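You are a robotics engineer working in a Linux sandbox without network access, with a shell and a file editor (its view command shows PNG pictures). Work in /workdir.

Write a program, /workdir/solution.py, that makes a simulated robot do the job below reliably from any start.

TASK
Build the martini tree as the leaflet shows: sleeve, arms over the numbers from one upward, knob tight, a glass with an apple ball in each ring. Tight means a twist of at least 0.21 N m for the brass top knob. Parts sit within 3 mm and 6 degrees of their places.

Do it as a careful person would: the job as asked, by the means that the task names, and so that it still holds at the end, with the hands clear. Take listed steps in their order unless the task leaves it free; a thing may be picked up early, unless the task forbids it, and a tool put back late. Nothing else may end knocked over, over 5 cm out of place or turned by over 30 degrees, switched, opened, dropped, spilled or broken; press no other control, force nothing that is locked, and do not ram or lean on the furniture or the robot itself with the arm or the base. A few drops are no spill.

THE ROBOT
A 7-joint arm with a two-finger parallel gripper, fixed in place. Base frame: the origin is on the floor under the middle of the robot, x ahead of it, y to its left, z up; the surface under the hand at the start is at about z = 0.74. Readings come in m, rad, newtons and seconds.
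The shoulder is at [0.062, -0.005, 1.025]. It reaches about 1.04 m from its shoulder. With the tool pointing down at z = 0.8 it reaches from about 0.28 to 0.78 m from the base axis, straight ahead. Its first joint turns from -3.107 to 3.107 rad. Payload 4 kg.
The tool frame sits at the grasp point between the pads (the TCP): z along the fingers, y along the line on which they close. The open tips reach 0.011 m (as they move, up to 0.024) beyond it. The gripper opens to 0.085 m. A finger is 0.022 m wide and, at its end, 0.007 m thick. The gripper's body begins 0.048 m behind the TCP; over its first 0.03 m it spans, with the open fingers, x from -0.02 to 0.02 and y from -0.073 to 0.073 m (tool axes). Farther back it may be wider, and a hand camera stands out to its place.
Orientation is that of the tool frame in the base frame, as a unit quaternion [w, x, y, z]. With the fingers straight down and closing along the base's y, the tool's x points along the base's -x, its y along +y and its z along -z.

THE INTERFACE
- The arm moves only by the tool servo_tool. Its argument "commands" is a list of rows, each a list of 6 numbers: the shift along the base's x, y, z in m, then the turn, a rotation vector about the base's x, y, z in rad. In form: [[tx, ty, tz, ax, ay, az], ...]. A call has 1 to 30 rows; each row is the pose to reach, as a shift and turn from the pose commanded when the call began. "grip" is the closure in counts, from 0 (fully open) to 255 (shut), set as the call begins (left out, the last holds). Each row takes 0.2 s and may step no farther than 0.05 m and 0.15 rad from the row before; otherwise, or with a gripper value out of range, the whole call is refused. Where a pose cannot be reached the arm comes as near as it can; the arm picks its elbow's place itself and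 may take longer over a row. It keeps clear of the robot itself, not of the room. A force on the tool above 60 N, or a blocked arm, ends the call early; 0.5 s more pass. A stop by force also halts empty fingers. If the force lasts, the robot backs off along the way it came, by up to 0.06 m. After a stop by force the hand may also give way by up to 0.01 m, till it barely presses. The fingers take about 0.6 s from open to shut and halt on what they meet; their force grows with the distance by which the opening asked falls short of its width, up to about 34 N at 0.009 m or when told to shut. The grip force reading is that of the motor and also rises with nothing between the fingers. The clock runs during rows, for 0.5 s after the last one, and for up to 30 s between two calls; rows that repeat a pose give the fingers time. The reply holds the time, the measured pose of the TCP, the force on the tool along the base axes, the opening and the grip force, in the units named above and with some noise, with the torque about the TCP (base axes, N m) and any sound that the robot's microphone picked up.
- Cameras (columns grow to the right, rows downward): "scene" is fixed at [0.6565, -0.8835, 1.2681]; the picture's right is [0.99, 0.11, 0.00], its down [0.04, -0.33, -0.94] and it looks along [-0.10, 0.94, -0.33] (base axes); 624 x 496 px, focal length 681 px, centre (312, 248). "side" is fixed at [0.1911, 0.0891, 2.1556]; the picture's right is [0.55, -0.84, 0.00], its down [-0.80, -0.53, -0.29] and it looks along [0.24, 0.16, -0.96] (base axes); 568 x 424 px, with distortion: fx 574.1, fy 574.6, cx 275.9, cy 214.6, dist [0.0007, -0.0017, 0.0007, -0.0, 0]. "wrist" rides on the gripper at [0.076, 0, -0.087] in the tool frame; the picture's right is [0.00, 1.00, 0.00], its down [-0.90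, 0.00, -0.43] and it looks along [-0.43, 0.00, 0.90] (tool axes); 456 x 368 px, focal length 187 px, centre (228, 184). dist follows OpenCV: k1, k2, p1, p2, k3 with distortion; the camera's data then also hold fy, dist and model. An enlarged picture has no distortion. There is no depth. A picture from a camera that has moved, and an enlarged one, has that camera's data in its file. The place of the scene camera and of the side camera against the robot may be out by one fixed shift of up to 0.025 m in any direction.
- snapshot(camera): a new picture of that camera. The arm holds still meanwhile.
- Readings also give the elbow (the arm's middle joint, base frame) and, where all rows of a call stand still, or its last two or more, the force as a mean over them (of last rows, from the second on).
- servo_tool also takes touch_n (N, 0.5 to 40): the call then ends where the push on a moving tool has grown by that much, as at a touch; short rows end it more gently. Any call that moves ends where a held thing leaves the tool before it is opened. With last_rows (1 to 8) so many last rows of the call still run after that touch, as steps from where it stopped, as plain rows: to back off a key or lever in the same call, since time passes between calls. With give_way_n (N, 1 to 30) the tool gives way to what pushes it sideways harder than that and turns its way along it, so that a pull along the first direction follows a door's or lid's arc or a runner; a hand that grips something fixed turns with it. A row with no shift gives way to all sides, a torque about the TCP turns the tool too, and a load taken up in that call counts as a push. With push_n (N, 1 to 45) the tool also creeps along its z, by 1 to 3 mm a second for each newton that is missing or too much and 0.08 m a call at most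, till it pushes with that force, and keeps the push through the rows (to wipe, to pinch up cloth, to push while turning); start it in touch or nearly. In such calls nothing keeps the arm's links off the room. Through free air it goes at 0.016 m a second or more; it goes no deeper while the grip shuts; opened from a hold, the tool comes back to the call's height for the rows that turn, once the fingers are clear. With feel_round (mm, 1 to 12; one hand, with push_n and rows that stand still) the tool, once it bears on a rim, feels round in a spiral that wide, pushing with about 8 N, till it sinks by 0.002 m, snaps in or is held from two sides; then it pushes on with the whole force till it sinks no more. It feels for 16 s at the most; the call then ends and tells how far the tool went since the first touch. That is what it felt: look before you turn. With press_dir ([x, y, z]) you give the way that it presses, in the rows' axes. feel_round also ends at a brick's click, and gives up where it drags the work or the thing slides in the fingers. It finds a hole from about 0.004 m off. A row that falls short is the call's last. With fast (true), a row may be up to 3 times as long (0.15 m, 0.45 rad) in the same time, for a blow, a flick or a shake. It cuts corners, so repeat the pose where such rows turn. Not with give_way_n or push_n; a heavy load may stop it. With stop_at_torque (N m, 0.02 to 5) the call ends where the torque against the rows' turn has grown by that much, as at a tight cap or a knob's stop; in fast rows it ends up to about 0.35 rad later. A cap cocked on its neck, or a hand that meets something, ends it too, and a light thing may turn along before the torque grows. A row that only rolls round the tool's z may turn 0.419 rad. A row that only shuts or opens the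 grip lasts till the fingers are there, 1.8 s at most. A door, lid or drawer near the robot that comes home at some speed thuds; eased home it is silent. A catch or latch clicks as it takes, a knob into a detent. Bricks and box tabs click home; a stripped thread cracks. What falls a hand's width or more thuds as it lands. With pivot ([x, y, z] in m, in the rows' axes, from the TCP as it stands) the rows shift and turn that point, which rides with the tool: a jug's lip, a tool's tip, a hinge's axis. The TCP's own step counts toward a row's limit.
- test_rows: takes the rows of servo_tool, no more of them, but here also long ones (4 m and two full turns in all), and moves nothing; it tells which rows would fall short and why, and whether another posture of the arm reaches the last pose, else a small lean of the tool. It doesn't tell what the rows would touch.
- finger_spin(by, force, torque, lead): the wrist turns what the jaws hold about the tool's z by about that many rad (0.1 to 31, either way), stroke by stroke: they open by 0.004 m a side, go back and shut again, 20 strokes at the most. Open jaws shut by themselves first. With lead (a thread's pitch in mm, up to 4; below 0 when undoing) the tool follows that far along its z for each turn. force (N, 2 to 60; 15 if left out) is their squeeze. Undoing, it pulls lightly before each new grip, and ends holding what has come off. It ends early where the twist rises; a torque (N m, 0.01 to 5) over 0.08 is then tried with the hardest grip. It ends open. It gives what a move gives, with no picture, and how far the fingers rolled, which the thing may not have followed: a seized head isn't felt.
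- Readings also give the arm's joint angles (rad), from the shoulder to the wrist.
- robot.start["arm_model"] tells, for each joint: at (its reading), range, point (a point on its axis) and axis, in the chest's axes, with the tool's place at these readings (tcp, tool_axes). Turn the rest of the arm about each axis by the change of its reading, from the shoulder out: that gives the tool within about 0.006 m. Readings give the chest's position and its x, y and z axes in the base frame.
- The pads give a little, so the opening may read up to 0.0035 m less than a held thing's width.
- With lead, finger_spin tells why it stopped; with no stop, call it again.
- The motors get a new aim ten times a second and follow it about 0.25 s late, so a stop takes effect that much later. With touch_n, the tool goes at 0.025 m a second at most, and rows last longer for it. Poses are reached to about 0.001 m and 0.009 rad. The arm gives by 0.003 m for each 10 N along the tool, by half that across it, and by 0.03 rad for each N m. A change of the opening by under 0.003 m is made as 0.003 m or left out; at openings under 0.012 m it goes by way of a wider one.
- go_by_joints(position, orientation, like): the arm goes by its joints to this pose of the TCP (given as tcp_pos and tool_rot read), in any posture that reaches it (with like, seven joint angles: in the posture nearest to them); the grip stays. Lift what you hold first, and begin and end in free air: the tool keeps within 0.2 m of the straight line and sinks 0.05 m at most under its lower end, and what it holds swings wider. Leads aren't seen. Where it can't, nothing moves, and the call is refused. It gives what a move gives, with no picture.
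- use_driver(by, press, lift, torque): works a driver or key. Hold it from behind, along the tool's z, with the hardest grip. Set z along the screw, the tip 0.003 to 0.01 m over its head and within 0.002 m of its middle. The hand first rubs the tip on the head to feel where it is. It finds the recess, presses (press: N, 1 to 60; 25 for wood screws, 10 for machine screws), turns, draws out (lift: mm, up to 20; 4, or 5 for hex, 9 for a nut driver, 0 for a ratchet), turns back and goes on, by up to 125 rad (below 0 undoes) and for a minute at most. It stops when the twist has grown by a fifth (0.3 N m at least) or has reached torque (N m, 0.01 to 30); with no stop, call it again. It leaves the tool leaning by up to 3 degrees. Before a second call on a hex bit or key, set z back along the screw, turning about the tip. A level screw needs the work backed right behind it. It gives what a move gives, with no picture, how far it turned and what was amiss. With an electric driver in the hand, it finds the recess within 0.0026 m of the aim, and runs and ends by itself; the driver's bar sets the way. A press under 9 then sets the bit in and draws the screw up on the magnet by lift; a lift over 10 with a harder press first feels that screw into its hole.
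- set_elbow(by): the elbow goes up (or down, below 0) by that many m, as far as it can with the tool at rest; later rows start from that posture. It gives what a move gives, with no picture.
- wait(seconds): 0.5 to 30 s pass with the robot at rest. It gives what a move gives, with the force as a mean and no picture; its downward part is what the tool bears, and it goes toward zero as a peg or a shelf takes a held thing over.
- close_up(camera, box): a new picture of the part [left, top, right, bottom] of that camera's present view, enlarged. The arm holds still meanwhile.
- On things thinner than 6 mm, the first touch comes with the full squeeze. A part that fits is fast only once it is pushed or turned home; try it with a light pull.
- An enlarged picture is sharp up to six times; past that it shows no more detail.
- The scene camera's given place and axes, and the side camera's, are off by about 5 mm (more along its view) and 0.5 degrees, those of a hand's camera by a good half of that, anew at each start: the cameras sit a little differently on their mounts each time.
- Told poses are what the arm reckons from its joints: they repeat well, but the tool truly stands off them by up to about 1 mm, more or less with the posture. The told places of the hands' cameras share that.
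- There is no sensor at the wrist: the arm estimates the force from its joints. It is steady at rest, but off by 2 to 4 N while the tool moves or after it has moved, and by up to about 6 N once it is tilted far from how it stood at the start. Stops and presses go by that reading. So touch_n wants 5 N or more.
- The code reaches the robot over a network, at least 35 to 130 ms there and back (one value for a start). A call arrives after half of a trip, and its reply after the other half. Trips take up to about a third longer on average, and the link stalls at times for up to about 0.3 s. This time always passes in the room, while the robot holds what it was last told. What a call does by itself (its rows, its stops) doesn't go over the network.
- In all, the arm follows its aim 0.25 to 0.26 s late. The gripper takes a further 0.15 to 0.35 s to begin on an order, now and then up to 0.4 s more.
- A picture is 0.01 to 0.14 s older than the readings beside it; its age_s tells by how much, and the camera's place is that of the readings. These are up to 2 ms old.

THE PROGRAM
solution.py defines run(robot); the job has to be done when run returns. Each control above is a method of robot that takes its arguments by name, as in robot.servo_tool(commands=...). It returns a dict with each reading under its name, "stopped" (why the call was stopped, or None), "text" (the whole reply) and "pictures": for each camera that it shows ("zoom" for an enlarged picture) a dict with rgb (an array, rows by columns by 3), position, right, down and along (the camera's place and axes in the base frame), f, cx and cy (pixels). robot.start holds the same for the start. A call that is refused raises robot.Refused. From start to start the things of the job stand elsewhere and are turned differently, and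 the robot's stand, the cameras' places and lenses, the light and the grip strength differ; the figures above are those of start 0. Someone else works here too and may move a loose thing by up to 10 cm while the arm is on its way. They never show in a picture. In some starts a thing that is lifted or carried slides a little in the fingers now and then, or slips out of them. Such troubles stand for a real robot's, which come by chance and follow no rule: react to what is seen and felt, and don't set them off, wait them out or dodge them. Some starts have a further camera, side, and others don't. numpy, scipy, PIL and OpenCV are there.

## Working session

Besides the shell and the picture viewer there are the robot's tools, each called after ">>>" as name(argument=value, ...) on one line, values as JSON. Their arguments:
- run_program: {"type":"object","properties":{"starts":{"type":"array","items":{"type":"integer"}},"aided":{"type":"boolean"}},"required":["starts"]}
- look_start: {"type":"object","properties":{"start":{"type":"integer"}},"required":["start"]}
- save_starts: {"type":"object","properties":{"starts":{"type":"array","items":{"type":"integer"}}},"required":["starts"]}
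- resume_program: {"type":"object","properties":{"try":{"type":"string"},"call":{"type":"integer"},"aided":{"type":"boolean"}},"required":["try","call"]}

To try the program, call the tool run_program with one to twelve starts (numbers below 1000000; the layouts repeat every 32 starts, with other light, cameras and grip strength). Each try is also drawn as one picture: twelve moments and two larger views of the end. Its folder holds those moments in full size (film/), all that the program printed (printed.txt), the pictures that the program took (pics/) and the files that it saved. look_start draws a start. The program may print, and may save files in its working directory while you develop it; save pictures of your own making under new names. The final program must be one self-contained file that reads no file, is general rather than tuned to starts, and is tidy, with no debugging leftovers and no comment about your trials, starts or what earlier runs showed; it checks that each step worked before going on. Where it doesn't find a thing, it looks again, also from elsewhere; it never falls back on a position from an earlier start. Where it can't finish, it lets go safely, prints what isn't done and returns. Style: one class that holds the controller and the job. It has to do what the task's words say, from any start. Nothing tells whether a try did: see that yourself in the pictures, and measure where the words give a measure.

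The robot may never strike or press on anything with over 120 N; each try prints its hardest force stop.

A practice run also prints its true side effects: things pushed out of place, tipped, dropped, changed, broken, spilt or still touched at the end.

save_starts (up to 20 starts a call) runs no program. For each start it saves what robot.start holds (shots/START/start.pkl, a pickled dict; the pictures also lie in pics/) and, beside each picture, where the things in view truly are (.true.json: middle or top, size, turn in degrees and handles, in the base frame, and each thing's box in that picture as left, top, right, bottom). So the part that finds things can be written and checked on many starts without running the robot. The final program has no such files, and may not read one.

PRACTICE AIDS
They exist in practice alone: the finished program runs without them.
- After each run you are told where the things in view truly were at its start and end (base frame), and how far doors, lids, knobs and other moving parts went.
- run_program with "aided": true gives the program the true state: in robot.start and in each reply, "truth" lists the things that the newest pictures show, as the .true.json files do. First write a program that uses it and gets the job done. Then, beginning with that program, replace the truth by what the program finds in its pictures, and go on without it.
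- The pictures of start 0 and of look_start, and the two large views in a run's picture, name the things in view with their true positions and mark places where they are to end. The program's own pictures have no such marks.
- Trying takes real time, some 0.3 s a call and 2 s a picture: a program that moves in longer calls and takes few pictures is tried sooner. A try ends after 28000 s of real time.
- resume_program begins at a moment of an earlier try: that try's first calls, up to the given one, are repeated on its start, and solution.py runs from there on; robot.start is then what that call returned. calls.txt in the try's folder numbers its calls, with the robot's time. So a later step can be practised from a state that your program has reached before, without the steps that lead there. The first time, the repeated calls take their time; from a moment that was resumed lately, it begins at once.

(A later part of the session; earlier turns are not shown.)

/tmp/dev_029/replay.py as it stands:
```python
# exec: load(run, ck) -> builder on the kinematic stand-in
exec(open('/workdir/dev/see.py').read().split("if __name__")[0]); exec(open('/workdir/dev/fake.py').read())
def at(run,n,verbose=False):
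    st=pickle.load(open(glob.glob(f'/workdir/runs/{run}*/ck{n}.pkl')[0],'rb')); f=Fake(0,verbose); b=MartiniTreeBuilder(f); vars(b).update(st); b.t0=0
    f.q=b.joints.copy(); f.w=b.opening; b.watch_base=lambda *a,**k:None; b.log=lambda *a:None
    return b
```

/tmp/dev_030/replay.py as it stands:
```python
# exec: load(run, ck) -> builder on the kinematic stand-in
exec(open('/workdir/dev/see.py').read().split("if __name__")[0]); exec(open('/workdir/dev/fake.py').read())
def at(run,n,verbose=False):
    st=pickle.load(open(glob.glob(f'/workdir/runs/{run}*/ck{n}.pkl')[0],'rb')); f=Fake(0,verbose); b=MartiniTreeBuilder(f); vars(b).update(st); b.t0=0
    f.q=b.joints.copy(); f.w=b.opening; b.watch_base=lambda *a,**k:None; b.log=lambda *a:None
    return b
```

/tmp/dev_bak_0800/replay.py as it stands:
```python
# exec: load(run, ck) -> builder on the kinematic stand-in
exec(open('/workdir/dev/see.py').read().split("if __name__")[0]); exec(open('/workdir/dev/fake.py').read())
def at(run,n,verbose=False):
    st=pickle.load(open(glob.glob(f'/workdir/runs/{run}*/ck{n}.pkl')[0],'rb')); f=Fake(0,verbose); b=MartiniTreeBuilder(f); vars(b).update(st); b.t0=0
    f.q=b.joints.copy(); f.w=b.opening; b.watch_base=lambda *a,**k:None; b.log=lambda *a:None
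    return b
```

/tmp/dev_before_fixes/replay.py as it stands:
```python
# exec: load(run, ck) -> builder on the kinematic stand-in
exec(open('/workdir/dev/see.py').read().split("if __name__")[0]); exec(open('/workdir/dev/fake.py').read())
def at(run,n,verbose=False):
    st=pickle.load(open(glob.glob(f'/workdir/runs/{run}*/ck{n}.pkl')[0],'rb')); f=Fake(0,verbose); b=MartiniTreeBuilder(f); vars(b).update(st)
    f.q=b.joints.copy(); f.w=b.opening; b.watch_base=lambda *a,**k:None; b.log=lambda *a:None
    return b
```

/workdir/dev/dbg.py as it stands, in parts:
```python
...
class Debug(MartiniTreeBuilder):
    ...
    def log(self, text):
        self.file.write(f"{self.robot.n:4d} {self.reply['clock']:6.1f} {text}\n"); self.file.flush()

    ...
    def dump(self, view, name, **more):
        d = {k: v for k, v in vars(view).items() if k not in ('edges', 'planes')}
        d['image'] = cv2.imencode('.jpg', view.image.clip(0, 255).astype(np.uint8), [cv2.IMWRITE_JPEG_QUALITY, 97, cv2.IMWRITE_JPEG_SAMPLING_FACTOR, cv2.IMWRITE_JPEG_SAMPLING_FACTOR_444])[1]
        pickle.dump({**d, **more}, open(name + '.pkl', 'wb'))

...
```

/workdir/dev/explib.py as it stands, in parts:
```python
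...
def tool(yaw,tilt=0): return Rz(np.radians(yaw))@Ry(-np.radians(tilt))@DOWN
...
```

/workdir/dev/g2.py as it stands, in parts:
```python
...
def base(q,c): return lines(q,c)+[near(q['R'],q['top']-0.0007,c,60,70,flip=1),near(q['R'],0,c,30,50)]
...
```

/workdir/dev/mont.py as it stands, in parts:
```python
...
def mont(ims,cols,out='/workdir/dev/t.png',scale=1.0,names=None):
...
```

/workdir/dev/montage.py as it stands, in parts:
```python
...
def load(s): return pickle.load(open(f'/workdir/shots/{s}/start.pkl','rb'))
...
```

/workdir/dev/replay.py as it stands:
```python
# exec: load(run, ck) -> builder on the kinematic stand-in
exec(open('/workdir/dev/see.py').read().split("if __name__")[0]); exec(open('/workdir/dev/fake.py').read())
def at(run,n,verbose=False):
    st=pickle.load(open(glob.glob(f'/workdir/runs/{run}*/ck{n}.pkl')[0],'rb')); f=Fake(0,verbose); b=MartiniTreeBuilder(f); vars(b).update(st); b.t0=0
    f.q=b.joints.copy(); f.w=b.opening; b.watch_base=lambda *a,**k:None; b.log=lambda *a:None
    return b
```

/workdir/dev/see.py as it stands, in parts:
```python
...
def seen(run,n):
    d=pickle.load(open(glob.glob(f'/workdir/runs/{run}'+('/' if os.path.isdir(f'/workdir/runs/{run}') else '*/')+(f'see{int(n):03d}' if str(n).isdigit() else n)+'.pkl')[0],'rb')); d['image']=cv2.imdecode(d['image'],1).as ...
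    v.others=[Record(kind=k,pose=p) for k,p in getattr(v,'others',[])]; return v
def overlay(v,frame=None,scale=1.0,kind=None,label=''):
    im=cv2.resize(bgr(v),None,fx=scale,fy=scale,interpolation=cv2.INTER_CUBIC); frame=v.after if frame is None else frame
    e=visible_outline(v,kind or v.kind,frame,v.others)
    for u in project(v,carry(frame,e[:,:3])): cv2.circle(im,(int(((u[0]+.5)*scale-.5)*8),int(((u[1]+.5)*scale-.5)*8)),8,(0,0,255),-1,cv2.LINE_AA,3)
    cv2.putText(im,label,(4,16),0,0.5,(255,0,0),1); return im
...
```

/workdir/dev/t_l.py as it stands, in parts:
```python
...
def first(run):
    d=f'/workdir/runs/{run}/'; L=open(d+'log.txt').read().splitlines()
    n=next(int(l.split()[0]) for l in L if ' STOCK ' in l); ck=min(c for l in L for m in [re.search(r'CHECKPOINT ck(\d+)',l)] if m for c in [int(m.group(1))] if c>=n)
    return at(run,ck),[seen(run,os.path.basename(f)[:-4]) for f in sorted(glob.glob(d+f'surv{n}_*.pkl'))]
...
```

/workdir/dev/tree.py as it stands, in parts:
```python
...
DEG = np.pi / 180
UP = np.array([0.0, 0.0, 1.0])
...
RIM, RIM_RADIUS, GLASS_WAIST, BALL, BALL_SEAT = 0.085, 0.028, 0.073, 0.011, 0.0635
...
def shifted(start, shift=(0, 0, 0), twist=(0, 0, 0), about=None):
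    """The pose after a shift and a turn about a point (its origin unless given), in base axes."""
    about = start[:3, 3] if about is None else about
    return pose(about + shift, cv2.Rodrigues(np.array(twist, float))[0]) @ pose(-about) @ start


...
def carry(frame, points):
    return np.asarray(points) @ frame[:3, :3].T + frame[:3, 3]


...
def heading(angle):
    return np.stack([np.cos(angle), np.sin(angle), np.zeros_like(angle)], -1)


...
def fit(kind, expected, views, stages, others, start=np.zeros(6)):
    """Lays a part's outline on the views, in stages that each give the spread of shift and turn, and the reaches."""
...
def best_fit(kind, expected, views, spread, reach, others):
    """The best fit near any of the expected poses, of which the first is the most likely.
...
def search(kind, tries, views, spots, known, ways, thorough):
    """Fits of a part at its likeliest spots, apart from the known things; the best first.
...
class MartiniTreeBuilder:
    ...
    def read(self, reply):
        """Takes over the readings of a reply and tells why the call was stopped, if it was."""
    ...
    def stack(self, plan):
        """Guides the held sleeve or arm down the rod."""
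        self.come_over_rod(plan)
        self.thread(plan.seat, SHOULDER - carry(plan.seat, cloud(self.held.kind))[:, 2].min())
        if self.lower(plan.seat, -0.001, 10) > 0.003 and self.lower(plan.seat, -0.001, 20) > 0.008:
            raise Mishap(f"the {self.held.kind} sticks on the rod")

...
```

View /workdir/dev/t.png

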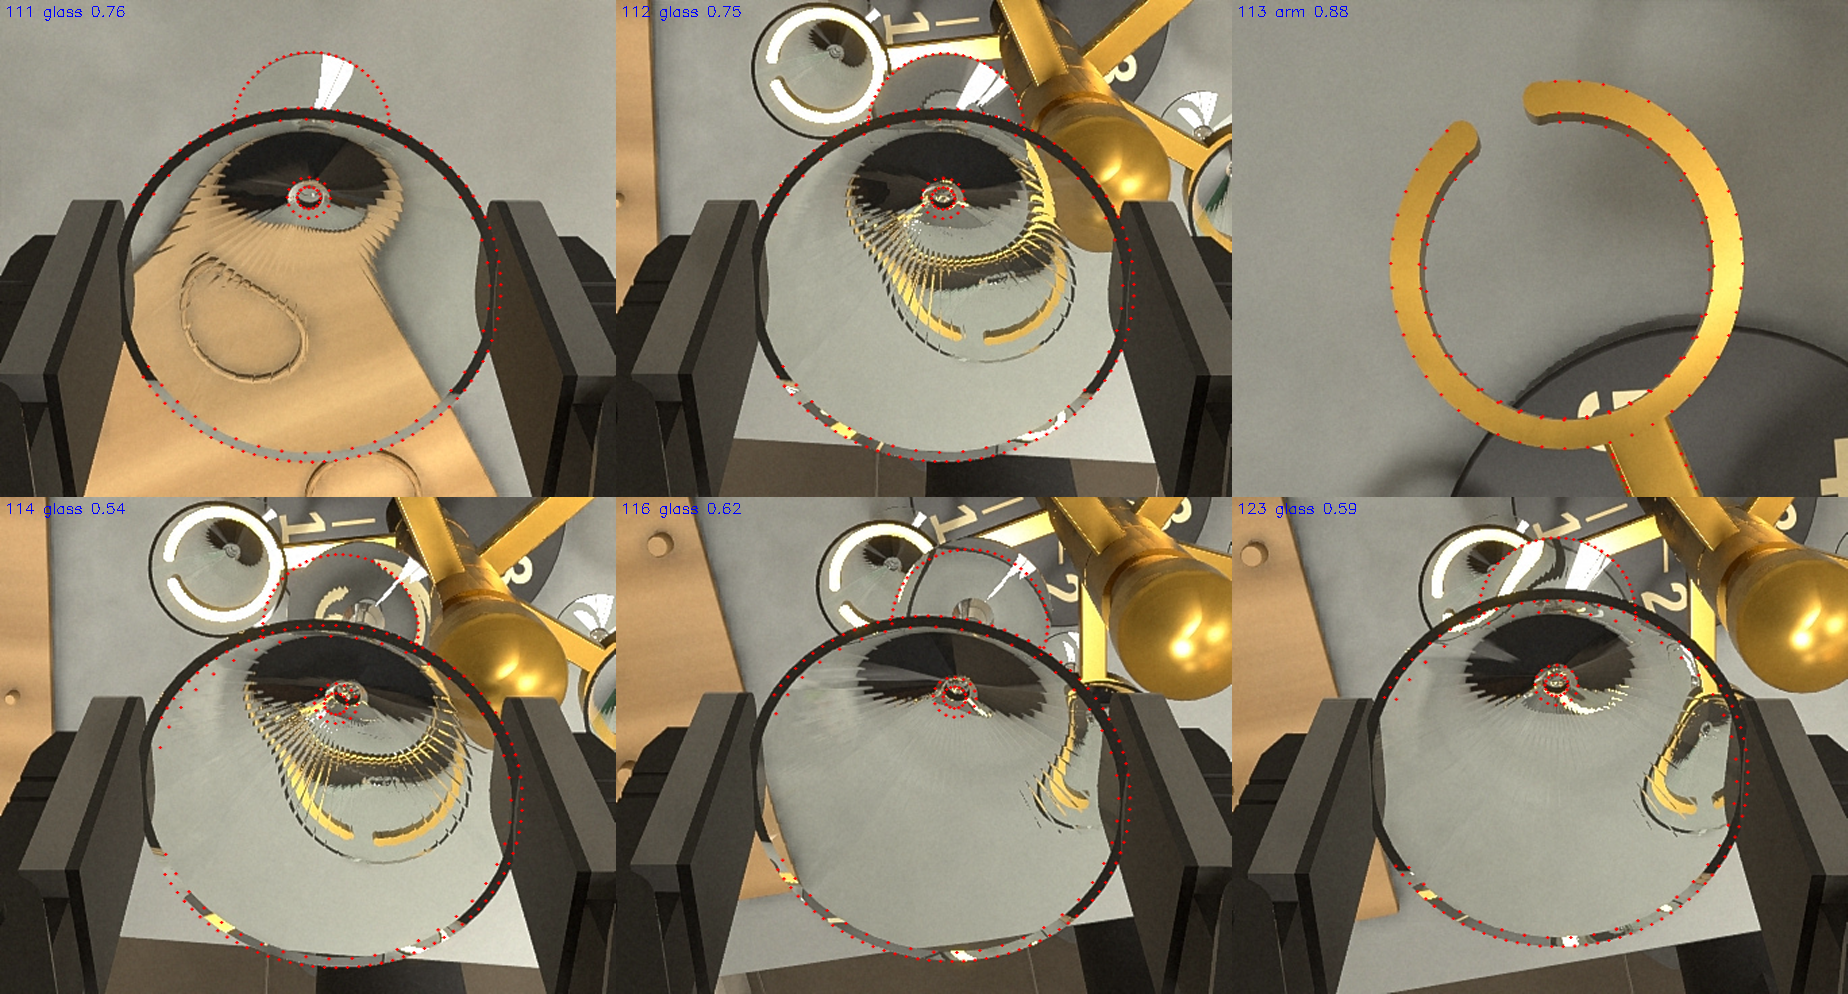

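```bash
cd /workdir && export OMP_NUM_THREADS=1 && cat > dev/t_a.py <<'E'
exec(open('/workdir/dev/replay.py').read())
ims=[]; rng=np.random.default_rng(1)
for name,n in (('043_start79',114),('043_start79',116),('043_start79',123),('043_start39',98),('043_start54',116),('043_start52',114)):
    v=seen(name,n); spread=np.array([0.004]*3+[0.1,0.1,0.08]); narrow=(spread,(0.001,0.0007)); wide=(spread,(0.003,0.002,0.0015,0.001))
    best=fit('glass',v.after,[v],[narrow],v.others); s0=best.score
    for it in range(400):
        R=v.camera[:3,:3]; base=best.pose if it%3 else v.after
        g=shifted(base,R@(rng.normal(0,1,3)*(0.001,0.001,0.002))*(it%2),base[:3,:2]@rng.normal(0,0.1,2),carry(base,RIM*UP))
        f=fit('glass',g,[v],[narrow] if it%5 else [wide,narrow],v.others)
        if f.score>best.score: best=f
    g=inv(v.tool)@best.pose; g0=inv(v.tool)@v.after
    print(name,n,round(s0,2),round(best.score,2),(carry(g0,RIM*UP)*1000).round(1),(g0[:3,2]*100).round(1),(carry(g,RIM*UP)*1000).round(1),(g[:3,2]*100).round(1),round(v.opening*1000,1))
    ims.append(overlay(v,best.pose,1.35,label=f'{n} {best.score:.2f}'))
mont(ims,3)
E
python dev/t_a.py
```

```text
043_start79 114 0.55 0.73 [-2.4 -1.6 12. ] [ 18.5  -4.8 -98.1] [-0.1 -2.6  9.9] [ 16.3 -12.8 -97.8] 55.3
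043_start79 116 0.62 0.67 [-1.3 -2.4 10.7] [ 18.7 -11.2 -97.6] [-0.3 -2.6  9.4] [ 15.8 -12.9 -97.9] 55.3
043_start79 123 0.58 0.68 [-0.2 -2.6 13.9] [ 18.   -1.5 -98.4] [ 2.4 -2.6 12.3] [ 20.3  -1.4 -97.9] 54.7
043_start39 98 0.61 0.67 [ 0.5  1.4 11.8] [-99.6   2.1   8.9] [ 0.1  2.2 10.6] [-99.8   5.3   1.9] 55.5
043_start54 116 0.74 0.78 [-0.1 -3.  12.2] [ 40.9  -1.2 -91.2] [ 0.3 -3.2 11.2] [ 36.3  -1.7 -93.2] 54.1
043_start52 114 0.56 0.82 [-1.4  2.  14.5] [ 69.9  -5.  -71.4] [ 1.9  1.7 11.9] [ 80.2   2.1 -59.8] 55.4
```

View /workdir/dev/t.png

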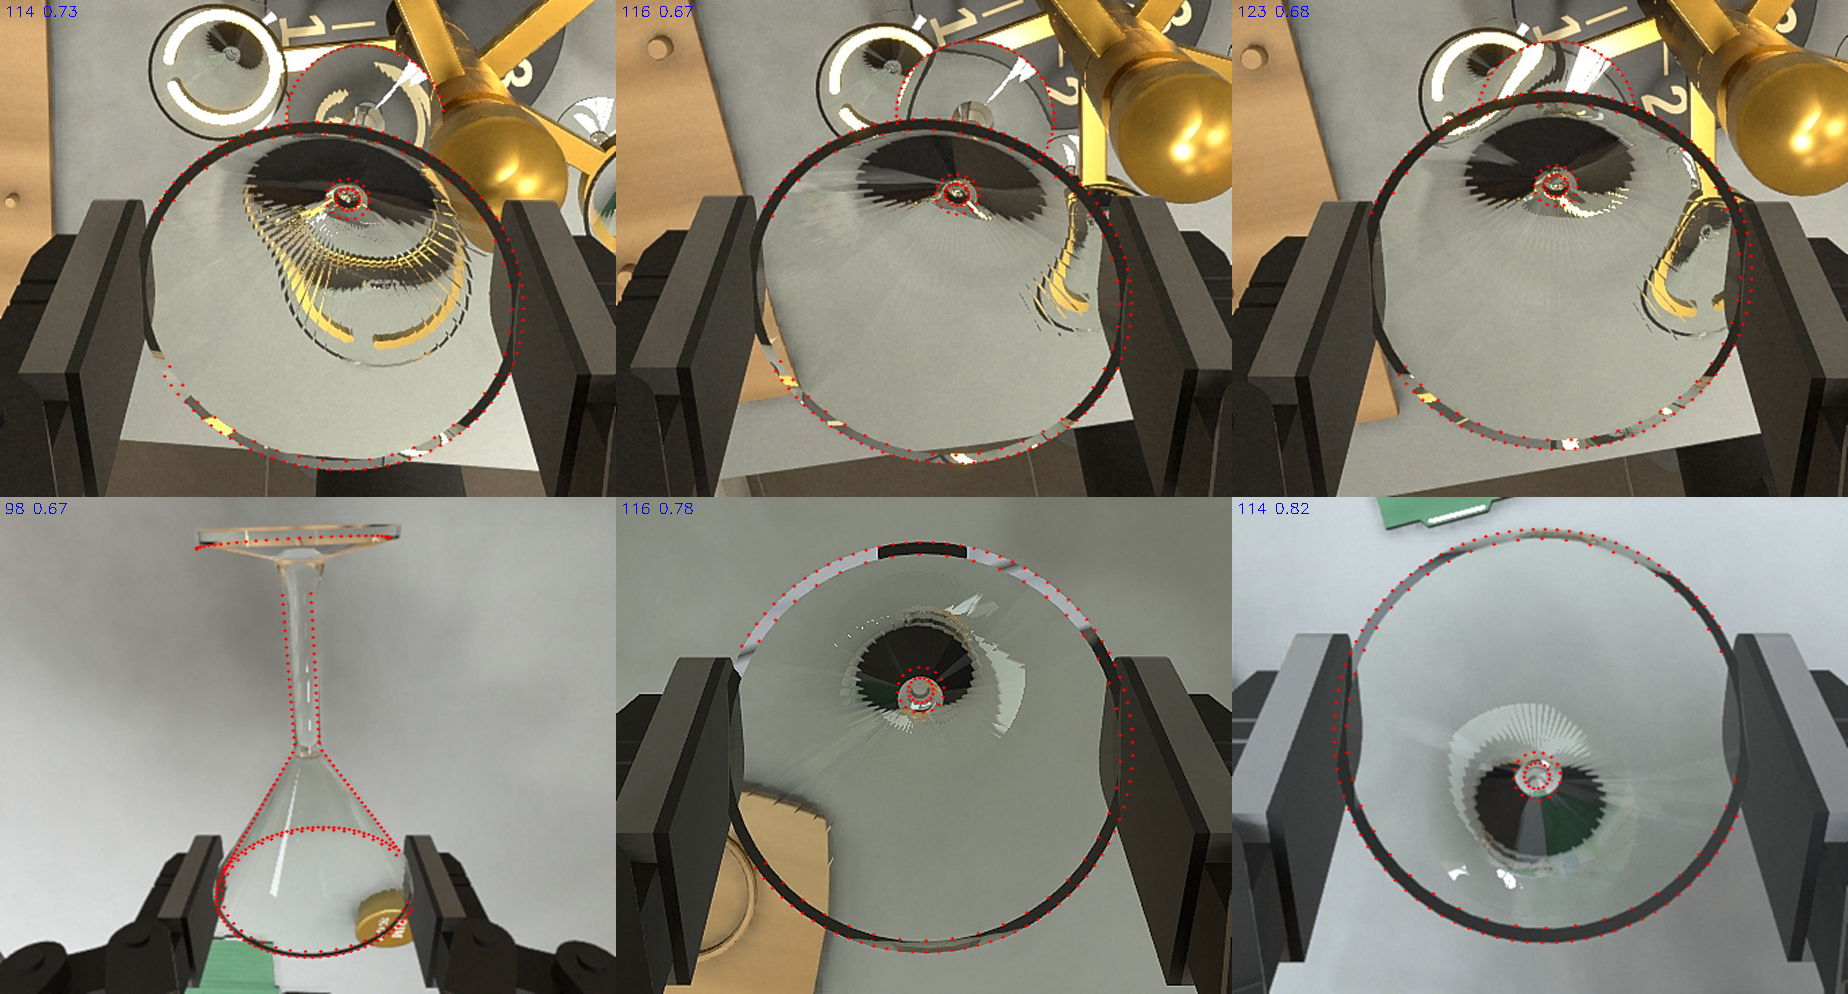

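```bash
cd /workdir && export OMP_NUM_THREADS=1 && dev/lg 043_start54 315 372 140 | grep -v "sv .*touch_n': 6" | cut -c1-130 | grep -v "^ 3[34][0-9].* sv"; grep -n "SEE" runs/043_start54/log.txt | awk '$2>=317 && $2<=362 {print $5}' | tr '\n' ' '
```

```text
 315 500.3 sv [0. 0. 0. 0. 0. 0.] {'grip': 255} -> p[109.4 564.7 786.4] F[ 1.2 0.2 -2.5] w27.5/36
 316 501.5 sv [-0.4 -0.3 79.8 -0.8 -3.3 0.8] {} -> p[109.2 564.7 867. ] F[ 0.9 -1. -2.5] w27.5/36
 317 503.7 SEE 49 arm(held) 0.88 d[-2.2 -0.7 -0.4] r[ 0. -0.1 -0.1] at[108.3 568.3 827.9] tilt 0.3
 317 503.7 CHECKPOINT ck317 STEP arm 4 held arm
 324 514.8 SEE 50 arm(held) 0.89 d[0.5 1.4 0.5] r[-0.3 0.1 -0.1] at[410.3 438. 996.8] tilt 0.2
 326 514.8 SEE 51 base 0.85 d[-0.1 -0.2 0. ] r[-0. 0. -0.] at[352.5 447.3 739.4] tilt 0.0
 327 514.8 sv [ -57.9 9. -0.4 2.7 0.4 -102.5] {} -> p[ 354.8 444.8 1035. ] F[ 1.3 -0.8 -2.3] w27.5/36
 328 517.5 SEE 52 arm(held) 0.86 d[0.2 0.4 0.1] r[0.2 0.1 0. ] at[352. 447.4 996.5] tilt 0.0
 330 520.1 SEE 53 arm(held) 0.88 d[-0.1 -0.5 0. ] r[-0.2 -0.1 -0. ] at[352.7 447.7 963.7] tilt 0.2
 333 523.6 SEE 54 arm(held) 0.87 d[ 0.2 -0.3 -0.1] r[-0.1 -0.1 0.1] at[352.5 447.9 963.6] tilt 0.2
 336 527.1 SEE 55 arm(held) 0.87 d[-0.1 0.3 -0.1] r[ 0.1 -0.1 0. ] at[350.9 449. 963.9] tilt 0.4
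 339 530.6 SEE 56 arm(held) 0.88 d[ 0.6 -0.2 0.1] r[-0.3 -0.3 -0. ] at[352.2 447.8 963.5] tilt 0.3
 342 534.1 SEE 57 arm(held) 0.86 d[-0.4 -0.1 -0. ] r[ 0. -0. 0.2] at[352.7 448.4 963.8] tilt 0.3
 345 537.8 SEE 58 arm(held) 0.88 d[-0. 0.4 0. ] r[-0.1 -0.1 0. ] at[350.9 448.2 963.8] tilt 0.3
 348 541.2 SEE 59 arm(held) 0.86 d[-0. -0.2 0.3] r[ 0. -0.7 0.1] at[353.1 447.7 964. ] tilt 1.2
 351 544.7 SEE 60 arm(held) 0.86 d[ 0.1 0.2 -0.3] r[-0. 0.2 -0.1] at[351.4 449.1 963.6] tilt 0.5
 352 544.7 sv [ -0.4 -0.4 -18.7 0.8 -4.8 2.4] {'touch_n': 5} -> p[355.9 445.1 993.2] F[ 2.8 -1.8 -0.8] w27.5/36 STOP row 6: 
 352 546.9 MISHAP the arm does not go in
 354 548.0 sv [ -0.4 0.1 41.7 -5. -24.6 15.2] {'touch_n': 8} -> p[ 354.5 446.7 1034.8] F[ 1.4 -1.5 -2. ] w27.5/36
 354 550.5 CHECKPOINT ck354 STEP arm 4 held arm
 359 554.5 SEE 61 arm(held) 0.90 d[ 0.2 -0.1 0.2] r[-0. -0.4 0.1] at[408.8 429.5 996.7] tilt 0.3
 361 554.5 SEE 62 base 0.64 d[0.2 0.1 0. ] r[ 0. -0. 0.] at[352.7 447.3 739.4] tilt 0.0
 362 554.5 sv [-56. 18.1 -0.3 2.8 3.4 85.4] {} -> p[ 355.5 444.9 1034.6] F[ 0.6 -0.7 -1.6] w27.5/36
 363 557.2 SEE 63 arm(held) 0.83 d[ 0.2 -0. 0.3] r[ 0. -0.2 -0. ] at[352.2 447.2 996.5] tilt 0.4
 365 559.8 SEE 64 arm(held) 0.83 d[-0.2 -0. 0.2] r[-0.1 0.1 -0. ] at[352.6 447.9 963.9] tilt 0.3
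 366 559.8 sv [ 0.2 -0.2 -19.1 1.3 1. 2.1] {'touch_n': 5} -> p[356.2 445.2 982.9] F[ 1. -0.1 -1.6] w27.5/36
 367 562.5 sv [ 0. 0. -10. 0.1 -0.3 2.2] {'touch_n': 10} -> p[356.2 445.3 974.1] F[ 0.9 -2. 1.5] w27.5/36
 368 563.8 sv [0. 0. 0. 0. 0. 0.] {'grip': 138} -> p[356.2 445.1 972.7] F[ 1.8 -1. -0.5] w38.8/0
 369 564.8 sv [16.1 -3.6 68.9 0.3 0.4 0.5] {} -> p[ 372. 441.3 1042.1] F[ 0.8 -0.6 -1.3] w38.8/0
 370 566.8 SEE 65 arm 0.91 d[ 0.2 -0.5 -1.8] r[ 0.1 -0.4 0.3] at[352.8 446.9 934.1] tilt 0.5
 370 566.8 CHECKPOINT ck370 STEP knob 0 
 370 566.8 PICK knob at [131. 512.5 764.4] cost 0.3 lean -0 
49 50 51 52 53 54 55 56 57 58 59 60 61 62 
```

```bash
cd /workdir && python - <<'E'
import glob,re,numpy as np
v=[]
for f in sorted(glob.glob('runs/04[123]_*/log.txt')):
    L=open(f).read().splitlines(); step=''
    for i,l in enumerate(L):
        if 'STEP' in l: step=' '.join(l.split('STEP')[1].split()[:2])
        if re.search(r'SEE \d+ base',l) and 'servo_tool' in L[i+1]:
            c=[float(x) for x in re.search(r'\[(.*?)\]',L[i+1])[1].split()]
            v.append(abs(c[5]))
            if abs(c[5])>22: print(f.split('/')[1],l.split()[0],step,c[5])
print(len(v),np.percentile(v,[50,90,97]))
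E
```

```text
041_start80 159 arm 0 25.2
042_start33 311 arm 1 27.0
042_start35 308 arm 4 -23.3
042_start35 365 knob 0 -126.3
042_start44 132 sleeve 0 128.9
042_start50 172 sleeve 0 -29.2
043_start39 293 arm 3 22.1
043_start39 326 arm 4 24.4
043_start54 326 arm 4 -102.5
043_start54 361 arm 4 85.4
043_start57 144 sleeve 0 30.8
043_start67 370 knob 0 -145.9
209 [ 4.3   16.88  28.672]
```

```bash
cd /workdir && dev/lg 042_start44 108 140 150 | cut -c1-150; grep "BASE\|CALIB" runs/042_start44/log.txt; grep "WATCH" runs/042_start44/log.txt | head -12
```

```text
 110 123.5 CALIBRATED [ 0.5 -0.1 0.2 3.7 1.3 1.8] fingers [0.8 1.3 0.4] base [427.3 447.9 739.3]
 110 123.5 STOCK 17 a0.92[173. 377. 752.]<11 a0.90[131. 553. 754.]<0 a0.90[207. 579. 754.]<0 a0.90[410. 701. 747.]<0 a0.89[212. 711. 754.]<0 s0.82[428
 110 123.5 CHECKPOINT ck110 STEP sleeve 0 
 110 123.5 PICK sleeve at [428.4 558.5 753. ] cost 4.0 lean -120 
 115 157.4 sv [0. 0. 0. 0. 0. 0.] {'grip': 138} -> p[412.6 577. 852.3] F[ 0. -0.7 1.1] w39.7/0
 118 158.8 SEE 1 sleeve 0.86 d[-1.2 -0.1 -0. ] r[-0.1 -0.4 -0.3] at[398.5 578.6 752.7] tilt 89.5
 119 158.8 sv [ -3.4 -3.5 -55.2 -5.3 -9.3 -7.9] {'touch_n': 8} -> p[409.1 573. 796.7] F[1.2 0.3 1.1] w39.7/0
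 121 162.3 SEE 2 sleeve 0.84 d[-0. 0.4 0.2] r[0.2 0.1 0.3] at[398.4 578.8 753.1] tilt 89.7
 122 162.3 sv [ -1.1 -1.1 -24.5 1.5 4.5 6.5] {'touch_n': 8} -> p[408.5 572.5 772.4] F[ 2.2 -0.2 0.5] w39.7/0
 123 164.5 sv [0. 0. 0. 0. 0. 0.] {'grip': 255} -> p[408.3 572.6 772.4] F[-0.5 -0.4 1.5] w27.5/28
 124 165.7 sv [ 3.8 5.1 79.7 -0.6 -6.2 -5.8] {} -> p[411.7 577.6 851.5] F[ 0.3 0.5 -1.2] w27.5/28
 125 167.9 SEE 3 sleeve(held) 0.83 d[-0.7 -1. -0.1] r[ 1.3 -0.7 0.4] at[401.3 582.7 832. ] tilt 89.2
 125 167.9 CHECKPOINT ck125 STEP sleeve 0 held sleeve
 130 181.3 SEE 4 sleeve(held) 0.88 d[-1.1 0.3 -1.4] r[-0.1 -0.3 -7.4] at[ 343.5 464.1 1065.1] tilt 179.5
 132 181.3 SEE 5 base 0.78 d[ 0.8 0.1 -0. ] r[-0. -0. -0.] at[428.1 448. 739.3] tilt 0.1
 133 181.3 sv [ 84.4 -18.2 1.4 2.6 7.6 128.9] {} -> p[ 410.6 448.4 1056.3] F[-0.5 1.4 -2. ] w27.5/28
 134 184.0 SEE 6 sleeve(held) 0.85 d[-0.1 0.5 -0.4] r[ 0.2 0.1 -0.2] at[ 428.7 448.1 1066.1] tilt 179.7
 135 184.0 sv [ -0.2 -0.4 -32.2 -3.9 -1.7 4.6] {'touch_n': 6} -> p[ 410. 448.4 1023.6] F[-1.1 1.5 -2.3] w27.5/28
 136 186.4 SEE 7 sleeve(held) 0.86 d[ 0.2 -0.4 0.1] r[-0. 0. 0.] at[ 428.4 447.8 1033.5] tilt 179.7
 137 186.4 sv [ -0.3 0.4 -19. -1. -1.7 -0.7] {'touch_n': 5} -> p[ 409.9 448.8 1004.8] F[-0.8 1.1 -1.3] w27.5/28
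 138 188.9 sv [ -0.1 -0.1 -192. 0.8 -0.5 -0.7] {'touch_n': 10} -> p[408.6 448.7 813.8] F[-2. -2.1 3.7] w27.5/28
 139 197.3 sv [0. 0. 0. 0. 0. 0.] {'grip': 138} -> p[408.6 448.7 813.8] F[1.5 0.4 1.6] w38.9/0
 140 198.8 sv [-61.1 3.5 36. -2.5 -0.7 -0.3] {} -> p[348.4 451.8 849. ] F[ 1.2 -0.2 -1.7] w39.3/0
  17   30.7 BASE score 0.89 numbers 0.85 [144. 216. 288.   0.  72.]
 110  123.5 CALIBRATED [ 0.5 -0.1  0.2  3.7  1.3  1.8] fingers [0.8 1.3 0.4] base [427.3 447.9 739.3]
  18   30.7 WATCH here 1.00 best 1.00 [0 0] 
  20   35.4 WATCH here 1.00 best 1.00 [0 0] 
  29   40.5 WATCH here 1.00 best 1.00 [0 0] 
  39   53.2 WATCH here 0.97 best 0.97 [0 0] 
  50   62.9 WATCH here 0.97 best 0.97 [0 0] 
  60   69.8 WATCH here 0.95 best 0.95 [0 0] 
  69   74.5 WATCH here 0.96 best 0.96 [0 0] 
  79   87.2 WATCH here 1.00 best 1.00 [0 0] 
  88   90.0 WATCH here 1.00 best 1.00 [0 0] 
  95  101.5 WATCH here 1.00 best 1.00 [0 0] 
 102  118.8 WATCH here 1.00 best 1.00 [0 0] 
 112  153.9 WATCH here 0.96 best 0.96 [0 0] 
```

```bash
cd /workdir && export OMP_NUM_THREADS=1 && cat > dev/t_g2.py <<'E'
exec(open('/workdir/dev/replay.py').read())
import time
ref={}; [ref.update(pickle.load(open(f'/workdir/dev/gref{i}.pkl','rb'))) for i in (0,1)]
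def best_fit2(kind, expected, views, spread, reach, others, tilts=(0.07,), rounds=5, comp=1):
    def merit(found):
        return found.score - 0.004 * ((found.change / spread) ** 2).sum() - 0.08 * (found.expected is not first)
    first, *further = expected
    narrow, wide = (spread, (0.001, 0.0007)), (spread, np.geomspace(reach, 0.001, 5))
    untilted = np.minimum(spread, (1, 1, 1, 0.001, 0.001, 1)), wide[1]
    ways = [(first, [narrow]), (first, [untilted, narrow])] + [(frame, [wide, narrow]) for frame in (first, *further)]
    best = max((fit(kind, frame, views, stages, others) for frame, stages in ways), key=merit)
    six=heading(np.arange(6) * 60 * DEG)
    hops = [np.r_[views[0].camera[:3, :3] @ h, 0,0,0] for h in [*0.0016*six, 0.003*UP, -0.003*UP]]
    for t in tilts:
        for h in six:
            tw=first[:3,:3]@h*t; hops.append(np.r_[-comp*np.cross(tw,first[:3,2]*(RIM-GLASS_WAIST)),tw])
    for _ in range(rounds):
        rival = max((fit(kind, best.expected, views, [narrow], others, best.change + hop) for hop in hops),key=merit)
        gain=merit(rival)-merit(best)
        if gain>0: best=rival
        if gain<0.01: break
    return best
V={'old':(0.03,lambda *a:best_fit(*a)),'d':(0.03,lambda *a:best_fit2(*a,tilts=())),'t':(0.06,lambda *a:best_fit2(*a)),'tn':(0.06,lambda *a:best_fit2(*a,comp=0)),'t2':(0.06,lambda *a:best_fit2(*a,tilts=(0.05,0.12)))}
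keys=sorted(ref)[int(sys.argv[1])::4]; out={}
for k in keys:
    v=seen(*k); rng=np.random.default_rng(k[1]); true=ref[k][2]
    for mode in (0,1):
        g=v.before if mode==0 else shifted(true,rng.normal(0,0.001,3),v.tool[:3,:2]@(rng.normal(0,1,2)*(0.05,0.08)),carry(true,RIM*UP))
        for name,(tilt,f) in V.items():
            t=time.time(); r=f('glass',[g],[v],np.r_[[0.002]*3,tilt,tilt,0.08],0.004,v.others)
            out[k,mode,name]=(r.pose,r.score,time.time()-t)
pickle.dump(out,open(f'/workdir/dev/gtest{sys.argv[1]}.pkl','wb'))
E
(python dev/t_g2.py 0 & python dev/t_g2.py 1; wait) ; cat > dev/t_g3.py <<'E'
exec(open('/workdir/dev/replay.py').read())
ref={}; [ref.update(pickle.load(open(f'/workdir/dev/gref{i}.pkl','rb'))) for i in (0,1)]
out={}; [out.update(pickle.load(open(f'/workdir/dev/gtest{i}.pkl','rb'))) for i in (0,1)]
best={k:(r[3],r[2]) for k,r in ref.items()}
for (k,m,n),(p,s,t) in out.items():
    if s>best[k][0]: best[k]=(s,p)
for m in (0,1):
  for n in dict.fromkeys(x[2] for x in out):
    e=np.array([(norm((p[:3,3]-best[k][1][:3,3])@p[:3,:2])*1000,best[k][0]-s,t) for (k,mm,nn),(p,s,t) in out.items() if (mm,nn)==(m,n)])
    print(m,n,len(e),'foot>1',(e[:,0]>1).sum(),'>2',(e[:,0]>2).sum(),'>4',(e[:,0]>4).sum(),'score loss>.05',(e[:,1]>0.05).sum(),'t',e[:,2].mean().round(2).item())
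E
python dev/t_g3.py
```

```text
0 old 160 foot>1 28 >2 6 >4 4 score loss>.05 13 t 0.2
0 d 160 foot>1 26 >2 6 >4 4 score loss>.05 8 t 0.25
0 t 160 foot>1 16 >2 2 >4 1 score loss>.05 2 t 0.41
0 tn 160 foot>1 21 >2 2 >4 1 score loss>.05 3 t 0.4
0 t2 160 foot>1 12 >2 2 >4 1 score loss>.05 2 t 0.59
1 old 160 foot>1 79 >2 64 >4 50 score loss>.05 85 t 0.19
1 d 160 foot>1 75 >2 58 >4 43 score loss>.05 64 t 0.28
1 t 160 foot>1 27 >2 11 >4 9 score loss>.05 20 t 0.52
1 tn 160 foot>1 28 >2 14 >4 9 score loss>.05 19 t 0.52
1 t2 160 foot>1 21 >2 5 >4 4 score loss>.05 13 t 0.77
```

```bash
cd /workdir && python - <<'E'
import glob,re,numpy as np
np.set_printoptions(precision=2,suppress=True)
rows=[]
for f in sorted(glob.glob('runs/04[0123]_*/log.txt')):
    L=[l for l in open(f).read().splitlines() if 'TEXT' not in l]; step=''
    for i,l in enumerate(L):
        if 'STEP' in l: step=l.split('STEP')[1]
        if 'held glass' in step and re.search(r'SEE \d+ arm',l) and all('servo_tool' in x for x in L[i+1:i+5]) and not any('STOP' in x for x in L[i+1:i+5]):
            c=np.array([[float(x) for x in re.search(r'\[(.*?)\]',y)[1].split()] for y in L[i+1:i+5]])
            p=np.array([[float(x) for x in re.search(r'p\[(.*?)\]',y)[1].split()] for y in L[i+1:i+5]])
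            if abs(c[3,2]+46)<3: rows.append((c,p))
c=np.array([r[0] for r in rows]); p=np.array([r[1] for r in rows]); print(len(c))
m=c[:,1:]/0.3   # miss after A, B, C
foot=m[:,:,:2]+0.09*np.stack([-m[:,:,4],m[:,:,3]],-1)
for k in range(3): print('after','ABC'[k],'pos',np.percentile(np.linalg.norm(m[:,k,:2],axis=1),[50,90,98]),'rot',np.percentile(np.linalg.norm(m[:,k,3:5],axis=1),[50,90,98]),'foot',np.percentile(np.linalg.norm(foot[:,k],axis=1),[50,90,98]))
for a,b in ((0,1),(1,2)): print('slope',a,b,(foot[:,a]*foot[:,b]).sum()/(foot[:,a]**2).sum(), 'resid',np.percentile(np.linalg.norm(foot[:,b]-foot[:,a]*(foot[:,a]*foot[:,b]).sum()/(foot[:,a]**2).sum(),axis=1),[50,90,98]))
print('drift B->C',np.percentile(np.linalg.norm(p[:,2,:2]-p[:,1,:2]-c[:,2,:2],axis=1),[50,90,98]))
E
```

```text
169
after A pos [0.47 0.75 1.15] rot [3.73 6.83 7.83] foot [0.56 1.05 1.31]
after B pos [0.33 0.75 0.98] rot [3.59 6.35 7.75] foot [0.53 0.9  1.16]
after C pos [0.33 0.67 0.75] rot [3.43 6.6  8.69] foot [0.44 0.84 1.04]
slope 0 1 0.48762863247384935 resid [0.41 0.8  1.04]
slope 1 2 0.2627687757114444 resid [0.41 0.82 1.04]
drift B->C [0.36 0.71 0.92]
```

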